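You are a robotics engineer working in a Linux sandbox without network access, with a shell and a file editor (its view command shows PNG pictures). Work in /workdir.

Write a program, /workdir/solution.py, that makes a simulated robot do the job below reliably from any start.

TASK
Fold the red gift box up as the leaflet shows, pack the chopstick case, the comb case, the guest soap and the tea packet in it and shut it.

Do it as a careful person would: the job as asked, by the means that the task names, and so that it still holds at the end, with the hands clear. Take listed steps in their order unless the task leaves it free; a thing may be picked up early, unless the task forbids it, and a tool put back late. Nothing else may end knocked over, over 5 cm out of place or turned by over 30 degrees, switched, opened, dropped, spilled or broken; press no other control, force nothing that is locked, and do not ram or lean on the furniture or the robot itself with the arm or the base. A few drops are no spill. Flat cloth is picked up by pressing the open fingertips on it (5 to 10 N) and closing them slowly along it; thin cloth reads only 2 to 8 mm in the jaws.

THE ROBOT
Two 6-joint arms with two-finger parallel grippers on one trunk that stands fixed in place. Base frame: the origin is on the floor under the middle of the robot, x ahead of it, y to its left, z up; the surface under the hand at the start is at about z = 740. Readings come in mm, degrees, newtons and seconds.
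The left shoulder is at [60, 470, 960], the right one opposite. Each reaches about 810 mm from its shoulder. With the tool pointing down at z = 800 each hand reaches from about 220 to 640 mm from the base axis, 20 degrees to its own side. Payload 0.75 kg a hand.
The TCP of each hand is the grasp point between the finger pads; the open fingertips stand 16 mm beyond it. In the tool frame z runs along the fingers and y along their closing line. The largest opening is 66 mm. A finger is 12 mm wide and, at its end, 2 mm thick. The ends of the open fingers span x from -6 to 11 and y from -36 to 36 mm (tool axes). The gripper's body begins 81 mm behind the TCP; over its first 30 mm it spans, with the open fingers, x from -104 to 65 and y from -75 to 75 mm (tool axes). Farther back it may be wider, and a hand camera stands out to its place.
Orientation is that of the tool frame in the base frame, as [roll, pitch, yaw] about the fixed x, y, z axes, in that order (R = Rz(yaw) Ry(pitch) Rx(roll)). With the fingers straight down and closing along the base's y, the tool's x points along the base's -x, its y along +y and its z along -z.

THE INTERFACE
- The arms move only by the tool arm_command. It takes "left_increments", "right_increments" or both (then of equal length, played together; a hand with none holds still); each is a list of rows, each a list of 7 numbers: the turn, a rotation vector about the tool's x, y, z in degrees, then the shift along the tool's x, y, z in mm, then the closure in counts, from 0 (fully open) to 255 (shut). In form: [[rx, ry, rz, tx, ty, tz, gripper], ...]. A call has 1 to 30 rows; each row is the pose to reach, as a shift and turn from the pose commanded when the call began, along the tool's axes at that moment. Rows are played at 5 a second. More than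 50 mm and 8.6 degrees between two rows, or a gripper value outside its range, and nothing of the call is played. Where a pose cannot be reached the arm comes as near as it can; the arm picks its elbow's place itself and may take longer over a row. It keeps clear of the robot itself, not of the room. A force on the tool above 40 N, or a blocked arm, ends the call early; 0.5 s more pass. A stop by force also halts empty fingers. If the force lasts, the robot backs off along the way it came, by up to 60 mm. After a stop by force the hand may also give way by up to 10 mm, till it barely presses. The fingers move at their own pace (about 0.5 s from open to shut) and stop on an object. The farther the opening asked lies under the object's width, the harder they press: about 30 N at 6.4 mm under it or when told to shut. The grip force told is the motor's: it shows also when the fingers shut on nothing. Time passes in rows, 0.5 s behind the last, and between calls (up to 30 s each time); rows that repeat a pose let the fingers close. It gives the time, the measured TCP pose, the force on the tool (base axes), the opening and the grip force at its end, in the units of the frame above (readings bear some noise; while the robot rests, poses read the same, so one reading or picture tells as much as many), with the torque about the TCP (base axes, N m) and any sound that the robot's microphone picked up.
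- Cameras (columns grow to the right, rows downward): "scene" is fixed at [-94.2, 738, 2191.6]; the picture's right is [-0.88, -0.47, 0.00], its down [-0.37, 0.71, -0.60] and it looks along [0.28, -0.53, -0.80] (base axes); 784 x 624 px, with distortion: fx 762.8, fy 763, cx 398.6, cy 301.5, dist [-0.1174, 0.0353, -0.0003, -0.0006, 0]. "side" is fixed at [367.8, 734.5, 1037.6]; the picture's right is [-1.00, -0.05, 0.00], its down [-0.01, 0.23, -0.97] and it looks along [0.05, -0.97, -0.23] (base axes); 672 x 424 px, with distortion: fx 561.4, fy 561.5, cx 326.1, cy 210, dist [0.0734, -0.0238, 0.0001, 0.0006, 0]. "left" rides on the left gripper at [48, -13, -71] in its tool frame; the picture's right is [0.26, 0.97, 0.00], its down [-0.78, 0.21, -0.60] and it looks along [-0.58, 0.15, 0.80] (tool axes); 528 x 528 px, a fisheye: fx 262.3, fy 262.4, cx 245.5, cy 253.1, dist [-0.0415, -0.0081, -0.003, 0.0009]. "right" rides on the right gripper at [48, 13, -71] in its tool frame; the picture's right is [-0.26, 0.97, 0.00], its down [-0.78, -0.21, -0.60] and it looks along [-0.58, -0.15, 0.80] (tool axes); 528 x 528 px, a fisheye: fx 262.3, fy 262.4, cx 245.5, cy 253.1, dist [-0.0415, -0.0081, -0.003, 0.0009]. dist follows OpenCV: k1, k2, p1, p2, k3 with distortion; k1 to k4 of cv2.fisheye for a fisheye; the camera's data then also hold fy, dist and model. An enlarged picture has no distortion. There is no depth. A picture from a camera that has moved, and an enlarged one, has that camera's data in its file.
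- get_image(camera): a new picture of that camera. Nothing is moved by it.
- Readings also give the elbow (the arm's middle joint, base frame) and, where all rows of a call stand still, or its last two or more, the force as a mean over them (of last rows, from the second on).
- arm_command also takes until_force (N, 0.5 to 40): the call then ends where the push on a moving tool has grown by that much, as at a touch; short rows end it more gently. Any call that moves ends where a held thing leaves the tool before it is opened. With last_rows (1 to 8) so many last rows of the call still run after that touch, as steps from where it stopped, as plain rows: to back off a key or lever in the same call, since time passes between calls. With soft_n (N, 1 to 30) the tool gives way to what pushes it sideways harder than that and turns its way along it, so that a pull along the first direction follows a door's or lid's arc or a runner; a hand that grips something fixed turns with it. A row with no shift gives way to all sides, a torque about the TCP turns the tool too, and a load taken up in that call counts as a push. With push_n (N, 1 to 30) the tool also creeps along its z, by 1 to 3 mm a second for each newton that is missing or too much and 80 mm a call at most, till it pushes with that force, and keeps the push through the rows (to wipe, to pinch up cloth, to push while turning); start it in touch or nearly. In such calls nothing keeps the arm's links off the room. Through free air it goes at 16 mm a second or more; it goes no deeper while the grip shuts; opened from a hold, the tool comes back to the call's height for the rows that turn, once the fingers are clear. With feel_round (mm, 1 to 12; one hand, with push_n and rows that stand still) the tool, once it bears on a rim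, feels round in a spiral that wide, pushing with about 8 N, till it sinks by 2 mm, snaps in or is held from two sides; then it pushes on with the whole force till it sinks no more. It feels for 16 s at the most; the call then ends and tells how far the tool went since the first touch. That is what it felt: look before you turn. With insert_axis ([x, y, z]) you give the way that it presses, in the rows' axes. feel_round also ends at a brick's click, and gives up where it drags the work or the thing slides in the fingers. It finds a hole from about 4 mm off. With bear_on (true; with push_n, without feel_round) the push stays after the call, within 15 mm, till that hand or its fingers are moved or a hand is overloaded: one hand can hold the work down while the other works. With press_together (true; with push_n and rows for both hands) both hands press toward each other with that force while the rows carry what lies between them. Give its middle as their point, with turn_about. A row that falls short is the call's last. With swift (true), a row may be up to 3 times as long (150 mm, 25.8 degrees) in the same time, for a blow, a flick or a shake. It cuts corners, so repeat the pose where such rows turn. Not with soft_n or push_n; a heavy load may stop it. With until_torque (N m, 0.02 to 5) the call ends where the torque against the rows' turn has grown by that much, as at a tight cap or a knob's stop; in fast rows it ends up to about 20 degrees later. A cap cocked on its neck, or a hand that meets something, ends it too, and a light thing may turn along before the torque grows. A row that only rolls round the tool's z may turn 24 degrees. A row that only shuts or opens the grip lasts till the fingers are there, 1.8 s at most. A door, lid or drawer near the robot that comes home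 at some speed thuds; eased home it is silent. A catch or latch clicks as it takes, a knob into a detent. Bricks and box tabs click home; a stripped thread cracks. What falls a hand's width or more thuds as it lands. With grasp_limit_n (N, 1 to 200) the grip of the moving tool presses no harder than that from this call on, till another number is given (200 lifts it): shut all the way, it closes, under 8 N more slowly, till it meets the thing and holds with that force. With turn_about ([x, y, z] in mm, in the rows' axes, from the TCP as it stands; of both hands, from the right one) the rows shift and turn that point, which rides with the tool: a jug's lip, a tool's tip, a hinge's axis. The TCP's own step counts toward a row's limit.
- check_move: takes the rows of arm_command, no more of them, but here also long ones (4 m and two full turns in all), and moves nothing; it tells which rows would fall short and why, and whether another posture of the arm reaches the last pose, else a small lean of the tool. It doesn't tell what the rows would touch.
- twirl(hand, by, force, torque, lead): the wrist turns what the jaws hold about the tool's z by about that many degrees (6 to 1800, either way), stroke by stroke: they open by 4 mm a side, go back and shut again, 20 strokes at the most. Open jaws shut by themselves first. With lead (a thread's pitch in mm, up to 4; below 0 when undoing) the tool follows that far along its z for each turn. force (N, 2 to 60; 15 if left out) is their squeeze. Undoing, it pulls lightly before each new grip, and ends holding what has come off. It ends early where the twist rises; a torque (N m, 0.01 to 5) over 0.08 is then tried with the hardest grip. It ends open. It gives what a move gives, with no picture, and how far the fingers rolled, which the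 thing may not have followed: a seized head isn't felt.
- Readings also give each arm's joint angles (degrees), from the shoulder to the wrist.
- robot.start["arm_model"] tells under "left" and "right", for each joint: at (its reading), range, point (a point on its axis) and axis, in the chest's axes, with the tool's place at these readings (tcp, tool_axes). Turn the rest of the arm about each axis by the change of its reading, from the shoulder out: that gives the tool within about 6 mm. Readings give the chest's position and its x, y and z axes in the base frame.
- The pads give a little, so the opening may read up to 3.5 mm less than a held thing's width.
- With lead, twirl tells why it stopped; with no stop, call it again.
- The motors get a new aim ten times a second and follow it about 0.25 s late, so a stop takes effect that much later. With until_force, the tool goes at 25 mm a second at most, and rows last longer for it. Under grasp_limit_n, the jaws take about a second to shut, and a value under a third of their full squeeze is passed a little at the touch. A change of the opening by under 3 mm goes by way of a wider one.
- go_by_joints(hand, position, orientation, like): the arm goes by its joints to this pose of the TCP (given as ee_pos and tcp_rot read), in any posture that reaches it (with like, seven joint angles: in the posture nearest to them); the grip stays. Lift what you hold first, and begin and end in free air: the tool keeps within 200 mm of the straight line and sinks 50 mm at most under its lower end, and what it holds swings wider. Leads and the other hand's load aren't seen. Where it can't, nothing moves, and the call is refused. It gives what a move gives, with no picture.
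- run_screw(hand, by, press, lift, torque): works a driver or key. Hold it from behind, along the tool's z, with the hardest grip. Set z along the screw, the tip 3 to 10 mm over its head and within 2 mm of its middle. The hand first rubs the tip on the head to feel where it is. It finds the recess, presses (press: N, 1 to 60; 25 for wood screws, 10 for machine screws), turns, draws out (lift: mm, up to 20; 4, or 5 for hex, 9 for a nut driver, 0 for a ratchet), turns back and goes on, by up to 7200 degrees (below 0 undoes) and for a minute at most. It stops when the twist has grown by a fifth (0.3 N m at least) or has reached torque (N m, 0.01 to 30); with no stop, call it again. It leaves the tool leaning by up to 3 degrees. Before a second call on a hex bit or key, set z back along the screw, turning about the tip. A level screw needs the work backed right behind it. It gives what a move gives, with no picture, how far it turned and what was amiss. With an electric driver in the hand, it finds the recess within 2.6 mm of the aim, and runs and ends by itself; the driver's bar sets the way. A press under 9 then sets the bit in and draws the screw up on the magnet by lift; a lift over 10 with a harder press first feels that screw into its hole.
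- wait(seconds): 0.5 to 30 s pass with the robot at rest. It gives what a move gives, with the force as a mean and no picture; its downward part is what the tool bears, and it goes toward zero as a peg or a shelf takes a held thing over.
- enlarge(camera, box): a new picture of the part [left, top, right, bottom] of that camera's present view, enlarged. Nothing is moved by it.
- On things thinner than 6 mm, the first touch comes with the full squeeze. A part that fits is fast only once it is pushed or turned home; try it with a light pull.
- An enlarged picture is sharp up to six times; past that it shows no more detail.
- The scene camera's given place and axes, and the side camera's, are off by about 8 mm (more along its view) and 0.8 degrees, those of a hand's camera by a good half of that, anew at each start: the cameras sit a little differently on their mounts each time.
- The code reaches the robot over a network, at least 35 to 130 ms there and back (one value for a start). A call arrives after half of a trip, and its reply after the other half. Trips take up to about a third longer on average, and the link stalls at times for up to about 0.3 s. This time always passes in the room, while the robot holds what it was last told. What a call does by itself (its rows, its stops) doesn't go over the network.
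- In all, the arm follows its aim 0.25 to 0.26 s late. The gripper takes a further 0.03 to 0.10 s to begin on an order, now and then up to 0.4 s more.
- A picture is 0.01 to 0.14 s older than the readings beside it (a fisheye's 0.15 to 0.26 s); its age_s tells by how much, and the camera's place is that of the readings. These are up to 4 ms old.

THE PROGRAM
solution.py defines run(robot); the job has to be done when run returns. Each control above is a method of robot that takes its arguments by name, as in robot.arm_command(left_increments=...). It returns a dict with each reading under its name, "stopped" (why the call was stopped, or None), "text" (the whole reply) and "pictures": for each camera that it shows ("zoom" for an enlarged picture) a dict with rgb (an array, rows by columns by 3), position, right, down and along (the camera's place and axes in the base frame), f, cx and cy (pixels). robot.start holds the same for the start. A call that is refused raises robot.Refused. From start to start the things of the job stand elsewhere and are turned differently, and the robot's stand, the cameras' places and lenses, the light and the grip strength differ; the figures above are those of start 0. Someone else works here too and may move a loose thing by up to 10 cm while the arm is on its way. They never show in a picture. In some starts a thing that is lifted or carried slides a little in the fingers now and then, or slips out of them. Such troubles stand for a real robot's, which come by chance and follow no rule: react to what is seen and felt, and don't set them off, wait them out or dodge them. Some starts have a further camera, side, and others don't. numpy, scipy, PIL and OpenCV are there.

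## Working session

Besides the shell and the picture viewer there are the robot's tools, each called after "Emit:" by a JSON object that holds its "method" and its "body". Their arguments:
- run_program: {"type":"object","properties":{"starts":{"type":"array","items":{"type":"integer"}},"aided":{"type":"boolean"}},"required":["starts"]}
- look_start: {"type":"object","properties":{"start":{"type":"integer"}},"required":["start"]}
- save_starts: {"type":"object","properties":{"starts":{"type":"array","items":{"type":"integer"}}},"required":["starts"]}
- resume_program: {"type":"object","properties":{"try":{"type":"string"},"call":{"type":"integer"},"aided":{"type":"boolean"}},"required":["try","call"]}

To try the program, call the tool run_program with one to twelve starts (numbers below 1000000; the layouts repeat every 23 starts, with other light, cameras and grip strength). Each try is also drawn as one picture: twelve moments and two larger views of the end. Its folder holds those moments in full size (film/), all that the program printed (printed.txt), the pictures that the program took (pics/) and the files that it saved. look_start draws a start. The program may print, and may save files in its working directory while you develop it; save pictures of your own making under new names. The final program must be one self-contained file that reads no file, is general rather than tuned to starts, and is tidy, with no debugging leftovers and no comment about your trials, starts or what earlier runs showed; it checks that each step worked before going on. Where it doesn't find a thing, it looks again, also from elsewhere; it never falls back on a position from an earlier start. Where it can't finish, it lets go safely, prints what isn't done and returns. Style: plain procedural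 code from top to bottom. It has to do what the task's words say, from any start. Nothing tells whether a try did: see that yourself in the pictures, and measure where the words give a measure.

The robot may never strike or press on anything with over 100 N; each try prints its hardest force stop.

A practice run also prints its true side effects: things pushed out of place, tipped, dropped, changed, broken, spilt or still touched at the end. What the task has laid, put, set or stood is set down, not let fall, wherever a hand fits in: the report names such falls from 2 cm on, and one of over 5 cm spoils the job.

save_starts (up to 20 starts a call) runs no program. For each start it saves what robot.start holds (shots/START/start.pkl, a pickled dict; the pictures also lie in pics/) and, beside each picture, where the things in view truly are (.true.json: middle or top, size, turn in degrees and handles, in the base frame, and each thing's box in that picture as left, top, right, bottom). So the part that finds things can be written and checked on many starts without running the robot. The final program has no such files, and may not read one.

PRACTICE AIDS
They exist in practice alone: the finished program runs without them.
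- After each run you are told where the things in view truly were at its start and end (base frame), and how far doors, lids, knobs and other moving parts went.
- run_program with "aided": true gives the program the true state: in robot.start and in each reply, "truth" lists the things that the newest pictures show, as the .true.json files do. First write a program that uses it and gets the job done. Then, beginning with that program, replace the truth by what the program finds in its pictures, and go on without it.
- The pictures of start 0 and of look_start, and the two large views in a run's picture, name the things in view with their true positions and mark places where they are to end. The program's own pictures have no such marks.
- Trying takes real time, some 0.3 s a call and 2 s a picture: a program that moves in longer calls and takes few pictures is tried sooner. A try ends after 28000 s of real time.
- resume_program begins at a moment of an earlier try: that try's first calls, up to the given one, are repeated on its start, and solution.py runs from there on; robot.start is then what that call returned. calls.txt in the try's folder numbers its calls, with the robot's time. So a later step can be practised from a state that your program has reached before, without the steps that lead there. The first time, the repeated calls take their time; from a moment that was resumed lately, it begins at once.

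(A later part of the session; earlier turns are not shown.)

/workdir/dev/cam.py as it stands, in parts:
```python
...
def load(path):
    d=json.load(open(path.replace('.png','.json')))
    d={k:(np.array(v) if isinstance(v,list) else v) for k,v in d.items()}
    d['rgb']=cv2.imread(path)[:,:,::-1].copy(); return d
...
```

```bash
cd /workdir && cat src/c_model.py src/d_cam.py src/e_calib.py dev/devtools.py build.py dry.py sheet.py dev/e1.py
```

```text
# ---------------------------------------------------------------- the box's shape
# Box axes: u from the front wall toward the lid, v to the left, w up; mm on the flat blank.

CARD = 1.5


def mirrored(half):
    return half + [(u, -v) for u, v in half[::-1]]


def make_panels():
    """name: (parent, a point on the crease, the crease's axis, outline)"""
    ear = [(58, 98.5), (58, 145.8), (62.3, 150), (95.1, 150), (109.1, 125), (111.1, 98.5)]
    wing = [(114.9, 92.7), (116.4, 100.7), (119.7, 108), (126.2, 116.5), (134.7, 124.5), (146.7, 132),
            (161.2, 141.1), (200.3, 141.1), (217.8, 92.7)]
    panels = {
        'base': (None, (0, 0), X, mirrored([(-56, 100.5), (56, 100.5)])),
        'front': ('base', (-56, 0), Y,
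                  mirrored([(-102, 0.01), (-103.5, 5.5), (-107, 9.5), (-112.6, 11), (-112.6, 98.5), (-56, 98.5)])),
        'back': ('base', (56, 0), -Y, mirrored([(56, 98.5), (113, 98.5)])),
        'lid': ('back', (113, 0), -Y, mirrored([(113, 92.7), (222, 92.7)])),
        'tuck': ('lid', (222, 0), -Y,
                 mirrored([(222, 88.1), (251.5, 88.1), (260, 86.4), (267, 81.7), (271.8, 74.5), (273.5, 66.1)]))}
    for side, s in SIDE.items():
        for name, parent, crease, outline in (
                ('front ear', 'front', 98.5, [(-u, v) for u, v in ear]),
                ('back ear', 'back', 98.5, ear),
                ('wing', 'lid', 92.7, wing),
                ('outer', 'base', 100.5, [(-56.5, 100.5), (-56.5, 157.7), (56.5, 157.7), (56.5, 100.5)]),
                ('top', side + ' outer', 157.7, [(-53.6, 157.7), (-53.4, 162.5), (53.4, 162.5), (53.6, 157.7)]),
                ('inner', side + ' top', 162.5, [(-53.4, 162.5), (-50.6, 217.8), (50.6, 217.8), (53.4, 162.5)])):
            panels[side + ' ' + name] = (parent, (0, crease * s), X * s, [(u, v * s) for u, v in outline])
    return panels


def sample_rim(outline, step=4.0):
    """Points along an outline with their outward directions, and the ring of points between them."""
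    a = np.array(outline, float)
    b = np.roll(a, -1, 0)
    sense = np.sign((a[:, 0] * b[:, 1] - a[:, 1] * b[:, 0]).sum())
    points, normals, ring = [], [], []
    for p, q in zip(a, b):
        n, d = max(1, round(np.linalg.norm(q - p) / step)), unit(q - p)
        for k in range(n):
            points.append([*(p + (q - p) * (k + 0.5) / n), 0])
            ring.append([*(p + (q - p) * k / n), 0])
            normals.append([sense * d[1], -sense * d[0], 0])
    return np.array(points), np.array(normals), np.array(ring)


def flat_outline():
    """The points of the panels' rims that border the table while the blank lies flat."""
    points, normals = [], []
    for name, (p, d, _) in RIMS.items():
        free = np.ones(len(p), bool)
        for panel in PANELS.values():
            outline = np.array(panel[3], np.float32)
            free &= np.array([cv2.pointPolygonTest(outline, (u, v), True) < -1 for u, v, _ in p + 3.3 * d])
        if name.endswith('inner'):
            free &= ~((np.abs(np.abs(p[:, 0]) - 30) < 13) & (np.abs(p[:, 1]) > 216))
        points.append(p[free])
        normals.append(d[free])
    return np.vstack(points), np.vstack(normals)


PANELS = make_panels()
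RIMS = {name: sample_rim(panel[3]) for name, panel in PANELS.items()}
FLAT_POINTS, FLAT_NORMALS = flat_outline()
BOX = {'x': 0.0, 'y': 0.0, 'yaw': 0.0}


def frames(box):
    """For each panel the turn and shift that carry its flat coordinates into the room."""
    result = {'base': (rot(Z, box['yaw']), vec(box['x'], box['y'], TABLE + CARD / 2))}
    for name, (parent, point, axis, _) in PANELS.items():
        if parent:
            (R, t), Q, p = result[parent], rot(axis, box.get(name, 0)), vec(*point, 0)
            result[name] = (R @ Q, t + R @ (p - Q @ p))
    return result


def at(u, v, w):
    """The room's point at box coordinates u, v and height w over the table."""
    return vec(BOX['x'], BOX['y'], TABLE) + rot(Z, BOX['yaw']) @ vec(u, v, w)


def in_box(p):
    return rot(Z, -BOX['yaw']) @ (p - vec(BOX['x'], BOX['y'], TABLE))


def lean(azimuth, tilt, spin):
    """tool(), with the directions counted from the box's u."""
    return tool(azimuth + BOX['yaw'], tilt, spin + BOX['yaw'])


# ---------------------------------------------------------------- cameras

def camera_pose(picture):
    u, _, vt = np.linalg.svd(np.stack([picture['right'], picture['down'], picture['along']], 1))
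    return u @ vt, np.array(picture['position'], float)


def project(picture, points, pose=None):
    R, t = pose or picture['pose']
    c = (np.asarray(points, float) - t) @ R
    x, y, z = c[..., 0], c[..., 1], c[..., 2]
    k = picture.get('dist')
    if picture.get('model') == 'fisheye':
        r = np.hypot(x, y) + 1e-9
        angle = np.arctan2(r, z)
        a2 = np.minimum(angle, 1.5) ** 2
        s = angle * (1 + a2 * (k[0] + a2 * (k[1] + a2 * (k[2] + a2 * k[3])))) / r
        a, b = x * s, y * s
    else:
        a, b = x / np.maximum(z, 1e-3), y / np.maximum(z, 1e-3)
        if picture.get('model') == 'radial':
            r2 = np.minimum(a * a + b * b, 1.5)
            s = 1 + r2 * (k[0] + r2 * (k[1] + r2 * k[4]))
            a, b = (a * s + 2 * k[2] * a * b + k[3] * (r2 + 2 * a * a),
                    b * s + k[2] * (r2 + 2 * b * b) + 2 * k[3] * a * b)
    return np.stack([picture['f'] * a + picture['cx'], picture.get('fy', picture['f']) * b + picture['cy']], -1)


def hand_camera(hand, q):
    """True pose of a hand's camera at the joint readings q."""
    s, mount = SIDE[hand], ARM[hand]['mount']
    p, R = tip_at(hand, q)
    axes = np.array([[0.2559 * s, -0.7757, -0.5769], [0.9667, 0.2054 * s, 0.1525 * s], [0, -0.5968, 0.8024]])
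    return R @ turn(mount[3:]) @ axes, p + R @ (vec(48, -13 * s, -70.5) + mount[:3] - TIP)


def take(camera):
    picture = STATE['robot'].get_image(camera=camera)['pictures'][camera]
    picture['camera'] = camera
    if camera in SIDE:
        picture['joints'] = read_joints(camera)
        picture['pose'] = hand_camera(camera, picture['joints'])
    else:
        picture['pose'] = STATE.get(camera) or camera_pose(picture)
    return picture


def card_maps(picture):
    """How red each pixel is, and its green value, in which card and table differ most."""
    if 'red' not in picture:
        f = cv2.GaussianBlur(picture['rgb'].astype(np.float32), (0, 0), 0.6) + 2
        picture['red'], picture['green'] = (f[..., 0] - np.maximum(f[..., 1], f[..., 2])) / f[..., 0], f[..., 1]
    return picture['red'], picture['green']


def find_edges(picture, pixels, normals, reach):
    """Offset along each normal to the nearest step from card to something bright, and whether there is one."""
    red, green = card_maps(picture)
    s = np.arange(-reach - 3, reach + 3.01, 0.5)
    c = pixels[:, None, :] + s[None, :, None] * normals[:, None, :]
    r, g = (map_coordinates(m, [c[..., 1], c[..., 0]], order=1) for m in (red, green))
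    middle, g0, g1 = (g[:, :-12] + g[:, 12:]) / 2, g[:, 6:-6], g[:, 7:-5]
    step = (r[:, :-12] > 0.42) & (r[:, 12:] < 0.25) & (g[:, 12:] > 1.6 * g[:, :-12]) & (g0 <= middle) & (g1 > middle)
    offsets = s[6:-6] + 0.5 * (middle - g0) / np.maximum(g1 - g0, 1e-3)
    best = np.arange(len(pixels)), np.argmin(np.where(step, np.abs(offsets), 1e9), 1)
    return offsets[best], step[best]


def edge_normals(picture, points, along, outward, pose):
    pixels = project(picture, points, pose)
    t = project(picture, points + along, pose) - pixels
    n = np.stack([t[:, 1], -t[:, 0]], 1) / (np.linalg.norm(t, axis=1)[:, None] + 1e-9)
    return pixels, n * np.sign(((project(picture, points + outward, pose) - pixels) * n).sum(1))[:, None]


def fit_camera(picture, reaches=(40, 30, 20, 14, 10, 6, 4, 3, 3)):
    """The camera's true pose from the flat blank's outline, with its weight matrix; None if too little shows."""
    (R0, t0), (B, b) = picture['pose'], frames(BOX)['base']
    points, outward = FLAT_POINTS @ B.T + b, FLAT_NORMALS @ B.T
    points = points + np.where(((t0 - points) * outward).sum(1) > 0, -CARD / 2, CARD / 2)[:, None] * Z
    x, prior = np.zeros(6), vec(10, 10, 10, 4, 4, 4) ** -2

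    def pose(x):
        return turn(x[3:]) @ R0, t0 + x[:3]

    for reach in reaches:
        pixels, normals = edge_normals(picture, points, np.cross(Z, outward), outward, pose(x))
        d, ok = find_edges(picture, pixels, normals, reach)
        if ok.sum() < 30:
            return None
        J = np.stack([((project(picture, points[ok], pose(x + 0.01 * e)) - pixels[ok]) * normals[ok]).sum(1) * 100
                      for e in np.eye(6)], 1)
        d, dx = d[ok], np.zeros(6)
        for _ in range(5):
            w = 1 / (1 + ((d - J @ dx) / (0.15 * reach)) ** 2) / (0.15 * reach + 0.3) ** 2
            weight = J.T @ (J * w[:, None]) + np.diag(prior)
            dx = np.linalg.solve(weight, J.T @ (w * d) - prior * x)
        x = x + dx
    close = np.abs(d - J @ dx) < 1
    return (pose(x), weight) if close.sum() > 60 and close.mean() > 0.8 else None


def fit_arm(hand, views):
    """Joint offsets, shift and camera mount that explain the camera poses seen at the given joint readings."""
    arm = ARM[hand]
    spread = vec(0.7, 0.7, 0.7, 4, 4, 4, 7, 7, 2, 4, 4, 4, 0.5, 0.5, 0.5)
    roots = [np.linalg.cholesky(np.linalg.inv(np.linalg.inv(w) + np.diag(vec(.3, .3, .3, .07, .07, .07) ** 2))).T
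             for _, _, w in views]

    def errors(x):
        arm.update(offset=x[:6], shift=x[6:9], mount=x[9:])
        result = []
        for (q, (R, t), _), root in zip(views, roots):
            Rm, tm = hand_camera(hand, q)
            result.extend(root @ np.r_[tm - t, turn_vector(Rm @ R.T)])
        return np.r_[result, x / spread]

    fit = least_squares(errors, np.r_[arm['offset'], arm['shift'], arm['mount']], loss='soft_l1', f_scale=2)
    return np.sqrt(np.mean(errors(fit.x)[:6 * len(views)] ** 2))


# ---------------------------------------------------------------- getting ready

def park_pose(hand):
    return vec(250, 400 * SIDE[hand], 985), tool(0, 0, 0)


def park(hand):
    p, R = aim(hand)
    move(hand, [(vec(p[0], p[1], max(p[2], 930)), R), park_pose(hand)], 220)


def calibrate(hand):
    """Look at the flat blank from many postures and learn where the hand truly is."""
    s, views = SIDE[hand], []
    for x, y, z, azimuth, tilt, spin in (
            (330, 30, 900, 130, 25, -30), (400, 0, 860, 170, 35, -10), (330, -10, 830, 110, 35, 20),
            (300, 40, 850, 80, 25, 50), (370, 60, 880, 110, 5, 0), (390, 20, 830, 120, 25, -60),
            (310, 0, 870, 140, 35, -100), (290, -20, 840, 100, 30, -60)):
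        p = vec(x + 0.5 * (BOX['x'] - 350), s * y + 0.6 * BOX['y'], z)
        R = tool(s * azimuth, tilt, s * spin)
        while joints_for(hand, p, R) is None or joints_for(hand, p, R)[2] < 25:
            p = p + 10 * unit(vec(60, 470 * s, z) - p)
        move(hand, [(p, R)], 200)
        rest()
        note_rest(hand)
        picture = take(hand)
        found = fit_camera(picture)
        if found:
            views.append((picture['joints'], *found))
            error = fit_arm(hand, views)
    if len(views) < 5 or error > 3:
        raise Failed('the %s hand could not take its bearings from the blank' % hand)
    return len(views), error


# ---- dev only
import pickle, json, os
np.set_printoptions(precision=1, suppress=True, linewidth=200)
class Counting:
    def __init__(s, robot): s.r=robot; s.n=0; s.start=robot.start; s.Refused=robot.Refused; s.truth={}; s.log=[]; s.eat(robot.start)
    def eat(s, r):
        for t in r.get('truth') or []:
            s.truth[t['name'].replace('red gift box ','').replace(' wall','').replace('lid wing','wing').replace(' flap','')]=dict(t,n=s.n)
    def __getattr__(s, k):
        f=getattr(s.r,k)
        def g(**kw):
            s.n+=1; r=f(**kw); s.eat(r)
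            if r.get('stopped'): print('STOPPED', s.n, r['stopped'])
            for l in r['text'].split('\n'):
                if 'sound' in l or 'heard' in l or 'click' in l or 'short' in l: print('  TEXT', s.n, l)
            return r
        return g
def truth(label='', names=None):
    R=STATE['robot']; T=R.truth; b=T.get('red gift box')
    s=' '.join('%s=%.0f%s'%(n.replace('left ','L').replace('right ','R').replace(' ',''),t['now'],'' if t['n']>=R.n-1 else '?') for n,t in sorted(T.items()) if 'now' in t and (abs(t['now'])>1.5))
    print('[%d %.0fs] %s |'%(R.n,STATE['reply']['clock'],label), b and (b['centre'],b['yaw']+90,b['tilt']), s)
def where(h):
    r=STATE['reply']; print('     ',h,'tip',in_box(tip(h)[0]),'aim',in_box(aim(h)[0]),'F',rot(Z,-BOX['yaw'])@r[h+'_force'],'gap',r[h+'_finger_gap'])
def checkpoint(name):
    R=STATE['robot']
    pickle.dump(dict(ARM=ARM,BOX=BOX,STATE={k:v for k,v in STATE.items() if k!='robot'},n=R.n,truth=R.truth),open('cp_%s.pkl'%name,'wb')); print('CHECKPOINT',name,R.n)
def restore(robot,path):
    d=pickle.load(open(path,'rb')); R=Counting(robot); R.n=d['n']; R.truth=d['truth']
    ARM.update(d['ARM']); BOX.update(d['BOX']); STATE.update(d['STATE']); STATE['robot']=R
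def snap(label,cam='scene',half=260,centre=None):
    R=STATE['robot']; p=STATE['fixed'][cam]; c=at(30,0,40) if centre is None else centre
    q=project(p,c); w=half*p['f']/np.linalg.norm(c-p['pose'][1]); H,W=p['shape']; hh=w*H/W
    im=R.enlarge(camera=cam,box=[int(max(0,q[0]-w)),int(max(0,q[1]-hh)),int(min(W,q[0]+w)),int(min(H,q[1]+hh))])['pictures']['zoom']['rgb']
    im=np.ascontiguousarray((255*(im/255.)**0.7).astype(np.uint8)[:,:,::-1]); cv2.putText(im,'%d %s'%(R.n,label),(8,30),0,1.0,(0,255,255),2)
    cv2.imwrite('snap_%04d.jpg'%R.n,im); truth(label)
def dev_begin(robot):
    begin(Counting(robot))
    STATE['fixed']={c:dict({k:v for k,v in p.items() if k!='rgb'},pose=camera_pose(p),shape=p['rgb'].shape[:2]) for c,p in robot.start['pictures'].items() if c not in SIDE}
import sys,glob
parts=[open(f).read() for f in sorted(glob.glob('/workdir/src/*.py'))]
if len(sys.argv)>1:
    parts.append(open('/workdir/dev/devtools.py').read())
    parts.append('RESUME=%r\n'%(sys.argv[2] if len(sys.argv)>2 else None))
    parts.append(open(sys.argv[1]).read())
open('/workdir/solution.py','w').write(''.join(parts))
open('/workdir/dev/lib.py','w').write(''.join(open(f).read() for f in sorted(glob.glob('/workdir/src/*.py'))))
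compile(''.join(parts),'solution.py','exec')
"""Dry run of solution.py against a kinematics-only stand-in: catches crashes, reach errors and gives the robot time."""
import sys,os,pickle,runpy,json,glob,numpy as np
from scipy.spatial.transform import Rotation as Rot
os.makedirs('/tmp/dry',exist_ok=True); os.chdir('/tmp/dry')
G=runpy.run_path('/workdir/solution.py'); G=G['run'].__globals__
start=int(sys.argv[1]) if len(sys.argv)>1 else 11
class Fake:
    class Refused(Exception): pass
    def __init__(s):
        s.start=pickle.load(open(f'/workdir/shots/{start}/start.pkl','rb')); s.t=0; s.last=dict(s.start)
        s.start['truth']=json.load(open(f'/workdir/shots/{start}/pics/000_scene.true.json'))['things']
    def reply(s,dt):
        s.t+=dt; r=dict(s.last,clock=s.t,text='',stopped=None,truth=[])
        for h,a in G['ARM'].items():
            q=a['aim']; p,R=G['chain'](h,q)[:2]; k=-G['SIDE'][h]
            r[h+'_ee_pos']=p.tolist(); r[h+'_tcp_rot']=Rot.from_matrix(R).as_euler('xyz',degrees=True).tolist()
            j=q*[k,1,1,k,1,k]; r[h+'_joint angles']=[j[0],j[1],0,*j[2:]]
        return r
    def arm_command(s,**k):
        for h in ('left','right'):
            rows=k.get(h+'_increments')
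            if rows:
                n=len(rows); assert n<=30; a=np.vstack([np.zeros(7),rows])
                assert np.linalg.norm(np.diff(a[:,3:6],axis=0),axis=1).max()<50
        return s.reply(n*0.2+0.6)
    def wait(s,seconds): return s.reply(seconds)
    def go_by_joints(s,hand,position,orientation):
        G['ARM'][hand]['aim']=G['solve_joints'](hand,np.array(position),Rot.from_euler('xyz',orientation,degrees=True).as_matrix(),np.array([0,0,90,0,60,0]))
        return s.reply(2.4)
    def get_image(s,camera): s.t+=2; return dict(text='',pictures={camera:dict(s.start['pictures'][camera])})
    def enlarge(s,camera,box): s.t+=2; return dict(text='',pictures={'zoom':dict(s.start['pictures'][camera])})
f=Fake()
for n in ('where','truth'): G[n]=lambda *a,**k:None
G['calibrate']=lambda h:(8,0)
G['DRY']=True
G['run'](f); print('dry ok, time',round(f.t))
import sys,glob,cv2,numpy as np
run=sys.argv[1]; cols=int(sys.argv[2]) if len(sys.argv)>2 else 4; a=int(sys.argv[3]) if len(sys.argv)>3 else 0; b=int(sys.argv[4]) if len(sys.argv)>4 else 999
d=sorted(glob.glob('/workdir/runs/*'+run+'*'))[-1]
fs=sorted(glob.glob(d+'/snap_*.jpg'))[a:b]; w=min(784,1600//cols); h=int(w*0.78)
ims=[cv2.resize(cv2.imread(f),(w,h),interpolation=cv2.INTER_AREA) for f in fs]
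while len(ims)%cols: ims.append(np.zeros((h,w,3),np.uint8))
cv2.imwrite('/workdir/pics/v.png',np.vstack([np.hstack(ims[i:i+cols]) for i in range(0,len(ims),cols)])); print(d,len(fs))
def run(robot):
    if RESUME: restore(robot,RESUME)
    else:
        dev_begin(robot)
        b=STATE['robot'].truth['red gift box']; BOX.update(x=b['centre'][0],y=b['centre'][1],yaw=b['yaw']+90)
        for h in SIDE: jump(h,*park_pose(h))
        for h in SIDE:
            print(h,calibrate(h)); park(h); a=ARM[h]; print(a['offset'],a['shift'],a['mount'],a['band']*10,a['sag']*10)
        checkpoint('cal')
    L,R='left','right'
    move_both({L:[(at(0,50,60),lean(100,40,-90))],R:[(at(-130,-60,60),lean(180,35,90))]},grips={L:SHUT,R:SHUT}); where(L); where(R)
    for w in (10,4,2,0,-2,-4,-8):
        move(L,[(at(0,50,w),None)],40); where(L)
    for w in (10,4,2,0,-2):
        move(R,[(at(-122,-60,w),None)],40); where(R)
    snap('down')
    for u in (-116,-113,-111,-109):
        move(R,[(at(u,-60,-1),None)],20); where(R); truth()
    for a in (4,8,14,22,35,50,70,90):
        r=53 if a<20 else 48
        move(R,[(at(-56-r*np.cos(np.radians(a)),-60,r*np.sin(np.radians(a))),None)],20); where(R); truth(a)
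        if a in (14,50,90): snap(str(a))
    move(R,[(at(-110,-60,50),None)],40); snap('released'); rest(3); truth('later')
```

View /workdir/start0/pics/000_scene.png

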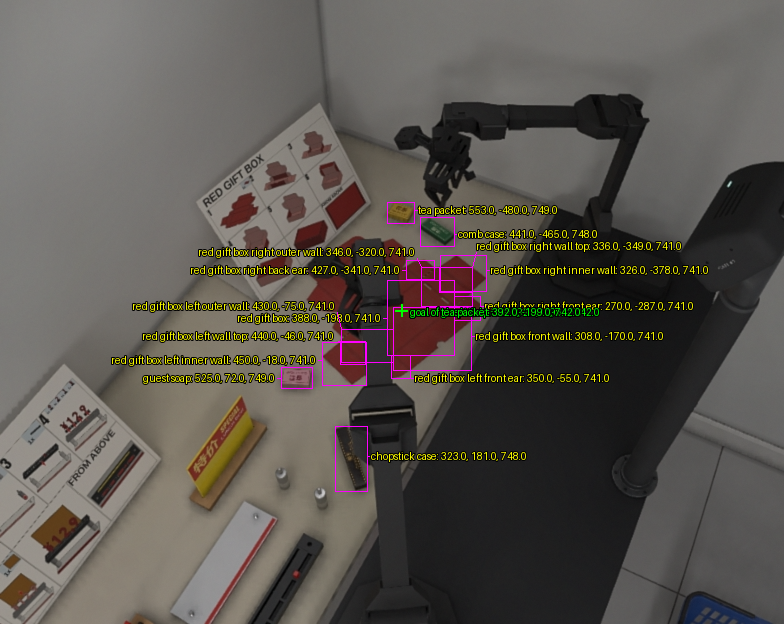

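View /workdir/start0/pics/000_side.png

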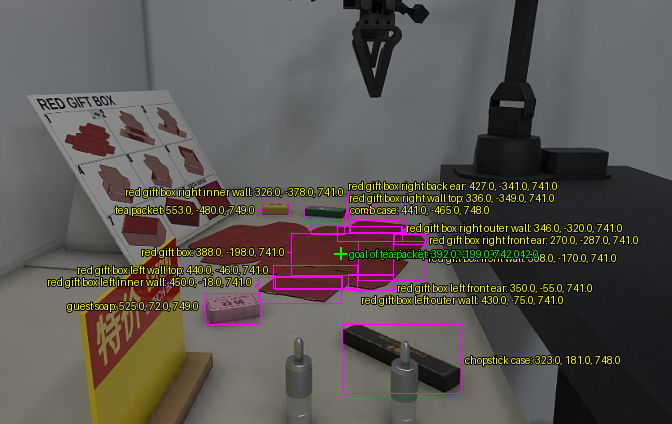

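```bash
cd /workdir && cat runs/012_start11/printed.txt | head -60; ls runs/012_start11 runs/012_start11/pics | head -60; python3 -c "
import json
t=json.load(open('shots/11/pics/000_scene.true.json'))
for x in t['things']: print(json.dumps(x))
"; nproc; free -g; python3 -c "import mujoco" 
```

```text
left (8, np.float64(0.649133450498311))
[ 0.7  0.1  0.  -1.6  0.2 -2. ] [-0.3  1.5 -0.6] [ 0.2  4.3 -3.5 -0.6 -0.3 -0.1] [0.8 9.1 3.7 2.7 0.8 3. ] [0.  1.5 1.3 3.  3.6 0. ]
right (8, np.float64(0.7894880701123161))
[-0.8 -0.1  0.4 -0.   2.4  1.7] [ 5.   4.8 -4. ] [-0.5  0.8 -2.3 -0.3 -0.6  0. ] [0.9 8.  3.2 2.7 2.3 3. ] [0.  1.5 1.3 3.  2.6 0. ]
CHECKPOINT cal 52
  TEXT 53 right hand out of reach, approached as far as the arm can: row 13 (row 13: the arm would meet the robot's body; short by 26.0 mm and 5.0 degrees)
      left tip [-96.3 171.2 122.4] aim [-0. 50. 60.] F [-6.5  3.1  2. ] gap 0.0
      right tip [ -83.9 -130.9  106.4] aim [-130.  -60.   60.] F [ 1.4 -5.1  1.8] gap 0.0
      left tip [-103.7  169.9   78.6] aim [ 0. 50. 10.] F [1.5 0.3 3.3] gap 0.0
      left tip [-104.7  170.2   72.1] aim [-0. 50.  4.] F [1.  0.  2.8] gap 0.0
      left tip [-105.4  168.8   70.7] aim [ 0. 50.  2.] F [0.9 0.6 3.5] gap 0.0
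      left tip [-105.5  169.    69.1] aim [-0. 50. -0.] F [2.3 0.8 4.3] gap 0.0
      left tip [-107.2  169.6   66.4] aim [-0. 50. -2.] F [0.2 0.3 2.2] gap 0.0
      left tip [-107.2  169.3   66. ] aim [ 0. 50. -4.] F [1.  0.4 3. ] gap 0.0
      left tip [-108.6  169.5   61.9] aim [-0. 50. -8.] F [0.7 0.4 3.3] gap 0.0
  TEXT 61 right hand out of reach, approached as far as the arm can: row 5 (row 5: the arm would meet the robot's body; short by 4.0 mm and 0.0 degrees)
      right tip [ -84.7 -128.1   73.7] aim [-122.  -60.   10.] F [-0.5  0.6  4.1] gap 0.0
  TEXT 62 right hand out of reach, approached as far as the arm can: row 1 (row 1: the arm would meet the robot's body; short by 6.0 mm and 1.0 degrees)
      right tip [ -84.5 -128.1   73.3] aim [-122.  -60.    4.] F [-0.1  0.2  3.7] gap 0.0
      right tip [ -84.5 -128.3   73.3] aim [-122.  -60.    2.] F [-0.9  0.9  3.9] gap 0.0
      right tip [ -84.3 -128.4   73.3] aim [-122.  -60.   -0.] F [-0.8  0.4  2.9] gap 0.0
      right tip [ -84.3 -128.4   73.3] aim [-122.  -60.   -2.] F [-0.5  0.2  2.7] gap 0.0
[66 84s] down | ([340.0, -68.0, 741.0], -24.0, 0) 
      right tip [ -76.8 -131.2   75.2] aim [-116.  -60.   -1.] F [-1.5  7.5 -4.8] gap 0.0
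[67 85s]  | ([340.0, -68.0, 741.0], -24.0, 0) 
      right tip [ -73.9 -132.9   74.7] aim [-113.  -60.   -1.] F [-2.8  7.8 -3.5] gap 0.0
[68 86s]  | ([340.0, -68.0, 741.0], -24.0, 0) 
      right tip [ -72.  -133.3   74.5] aim [-111.  -60.   -1.] F [-2.6  7.9 -3.8] gap 0.0
[69 86s]  | ([340.0, -68.0, 741.0], -24.0, 0) 
      right tip [ -69.6 -134.1   74.2] aim [-109.  -60.   -1.] F [-2.9  7.7 -4.2] gap 0.0
[70 87s]  | ([340.0, -68.0, 741.0], -24.0, 0) 
      right tip [ -70.  -136.    78.1] aim [-108.9  -60.     3.7] F [-0.9  4.9 -4.5] gap 0.0
[71 88s] 4 | ([340.0, -68.0, 741.0], -24.0, 0) 
      right tip [ -69.4 -136.9   81.2] aim [-108.5  -60.     7.4] F [-0.8  4.9 -5.1] gap 0.0
[72 89s] 8 | ([340.0, -68.0, 741.0], -24.0, 0) 
      right tip [ -67.8 -137.3   87.1] aim [-107.4  -60.    12.8] F [-0.2  5.9 -5.7] gap 0.0
[73 90s] 14 | ([340.0, -68.0, 741.0], -24.0, 0) 
[74 90s] 14 | ([340.0, -68.0, 741.0], -24.0, 0) 
      right tip [ -59.8 -138.3   92.2] aim [-100.5  -60.    18. ] F [-1.4  7.8 -2.7] gap 0.0
[75 91s] 22 | ([340.0, -68.0, 741.0], -24.0, 0) 
      right tip [ -53.4 -143.    99.7] aim [-95.3 -60.   27.5] F [-1.4  4.3 -5.4] gap 0.0
[76 92s] 35 | ([340.0, -68.0, 741.0], -24.0, 0) 
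      right tip [ -43.7 -143.9  109.1] aim [-86.9 -60.   36.8] F [-1.4  7.7 -4. ] gap 0.0
[77 94s] 50 | ([340.0, -68.0, 741.0], -24.0, 0) 
[78 94s] 50 | ([340.0, -68.0, 741.0], -24.0, 0) 
      right tip [ -29.4 -148.7  114.3] aim [-72.4 -60.   45.1] F [-1.4  8.7 -3.6] gap 0.0
[79 95s] 70 | ([340.0, -68.0, 741.0], -24.0, 0) 
      right tip [ -14.1 -154.   114.7] aim [-56. -60.  48.] F [-1.7  8.2 -3.1] gap 0.0
[80 97s] 90 | ([340.0, -68.0, 741.0], -24.0, 0) 
[81 97s] 90 | ([340.0, -68.0, 741.0], -24.0, 0) 
[83 99s] released | ([340.0, -68.0, 741.0], -24.0, 0) 
[84 102s] later | ([340.0, -68.0, 741.0], -24.0, 0) 
runs/012_start11:
calls.txt
cp_cal.pkl
film
film.png
pics
printed.txt
snap_0066.jpg
snap_0074.jpg
snap_0078.jpg
snap_0081.jpg
snap_0083.jpg
solution.py

runs/012_start11/pics:
000_left.json
000_left.png
000_right.json
000_right.png
000_scene.json
000_scene.png
000_side.json
000_side.png
006_left.json
006_left.png
009_left.json
009_left.png
013_left.json
013_left.png
016_left.json
016_left.png
020_left.json
020_left.png
023_left.json
023_left.png
027_left.json
027_left.png
031_left.json
031_left.png
036_right.json
036_right.png
040_right.json
040_right.png
043_right.json
043_right.png
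047_right.json
047_right.png
050_right.json
050_right.png
054_right.json
054_right.png
057_right.json
057_right.png
061_right.json
061_right.png
079_zoom.json
079_zoom.png
088_zoom.json
088_zoom.png
093_zoom.json
{"name": "red gift box", "centre": [340.0, -68.0, 741.0], "size": [201.0, 112.0, 2.0], "yaw": -114.0, "tilt": 0, "foot_top_z": [740.0, 742.0], "box": [401, 271, 503, 385]}
{"name": "chopstick case", "centre": [393.0, 214.0, 748.0], "size": [140.0, 26.0, 17.0], "yaw": -62.0, "tilt": 0, "foot_top_z": [740.0, 757.0], "box": [399, 440, 460, 532]}
{"name": "red gift box inside", "top": [344.0, -70.0, 742.0], "size": [162.0, 86.0], "yaw": -114.0}
{"name": "comb case", "centre": [331.0, -492.0, 748.0], "size": [85.0, 36.0, 16.0], "yaw": -78.0, "tilt": 0, "foot_top_z": [740.0, 756.0], "box": [435, 134, 462, 169]}
{"name": "guest soap", "centre": [554.0, 142.0, 749.0], "size": [62.0, 40.0, 18.0], "yaw": 100.0, "tilt": 0, "foot_top_z": [740.0, 758.0], "box": [308, 417, 339, 462]}
{"name": "tea packet", "centre": [572.0, -325.0, 749.0], "size": [58.0, 42.0, 18.0], "yaw": 171.0, "tilt": 0, "foot_top_z": [740.0, 758.0], "box": [313, 198, 347, 223]}
{"name": "red gift box right lid wing", "centre": [449.0, -241.0, 741.0], "handles": [[452.0, -263.0, 741.0]], "moves": "turns", "axis": [-0.91, 0.4, 0.0], "pivot": [456.0, -220.0, 741.0], "now": 0.0, "shut_open": [90.0, 0.0], "box": [365, 231, 415, 264]}
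{"name": "red gift box right back ear", "centre": [366.0, -214.0, 741.0], "handles": [[355.0, -230.0, 741.0]], "moves": "turns", "axis": [-0.91, 0.4, 0.0], "pivot": [378.0, -192.0, 741.0], "now": 0.0, "shut_open": [90.0, 0.0], "box": [417, 245, 449, 272]}
{"name": "red gift box right inner wall", "centre": [263.0, -242.0, 741.0], "handles": [[255.0, -261.0, 741.0]], "moves": "turns", "axis": [-0.91, 0.4, 0.0], "pivot": [275.0, -217.0, 741.0], "now": 0.0, "shut_open": [90.0, 0.0], "box": [484, 244, 515, 266]}
{"name": "red gift box right wall top", "centre": [276.0, -215.0, 741.0], "moves": "turns", "axis": [-0.91, 0.4, 0.0], "pivot": [277.0, -212.0, 741.0], "now": 0.0, "shut_open": [90.0, 0.0], "box": [483, 257, 512, 268]}
{"name": "red gift box lid", "centre": [494.0, -136.0, 741.0], "moves": "turns", "axis": [-0.4, -0.91, 0.0], "pivot": [444.0, -114.0, 741.0], "now": -0.0, "shut_open": [90.0, 0.0], "box": [315, 245, 415, 345]}
{"name": "red gift box right outer wall", "centre": [288.0, -186.0, 741.0], "moves": "turns", "axis": [-0.91, 0.4, 0.0], "pivot": [300.0, -160.0, 741.0], "now": 0.0, "shut_open": [90.0, 0.0], "box": [445, 258, 513, 292]}
{"name": "red gift box tuck flap", "centre": [567.0, -168.0, 741.0], "handles": [[583.0, -175.0, 741.0]], "moves": "turns", "axis": [-0.4, -0.91, 0.0], "pivot": [544.0, -158.0, 741.0], "now": -0.0, "shut_open": [90.0, 0.0], "box": [296, 241, 360, 320]}
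{"name": "red gift box back wall", "centre": [418.0, -102.0, 741.0], "moves": "turns", "axis": [-0.4, -0.91, 0.0], "pivot": [392.0, -91.0, 741.0], "now": -0.0, "shut_open": [90.0, 0.0], "box": [371, 262, 444, 360]}
{"name": "red gift box left front ear", "centre": [314.0, 78.0, 741.0], "handles": [[326.0, 94.0, 741.0]], "moves": "turns", "axis": [0.91, -0.4, 0.0], "pivot": [302.0, 56.0, 741.0], "now": -0.0, "shut_open": [90.0, 0.0], "box": [455, 385, 496, 420]}
{"name": "red gift box front wall", "centre": [263.0, -34.0, 741.0], "moves": "turns", "axis": [0.4, 0.91, 0.0], "pivot": [289.0, -45.0, 741.0], "now": 0.0, "shut_open": [90.0, 0.0], "box": [465, 293, 526, 397]}
2
               total        used        free      shared  buff/cache   available
Mem:               3           0           3           0           0           3
Swap:              0           0           0
```

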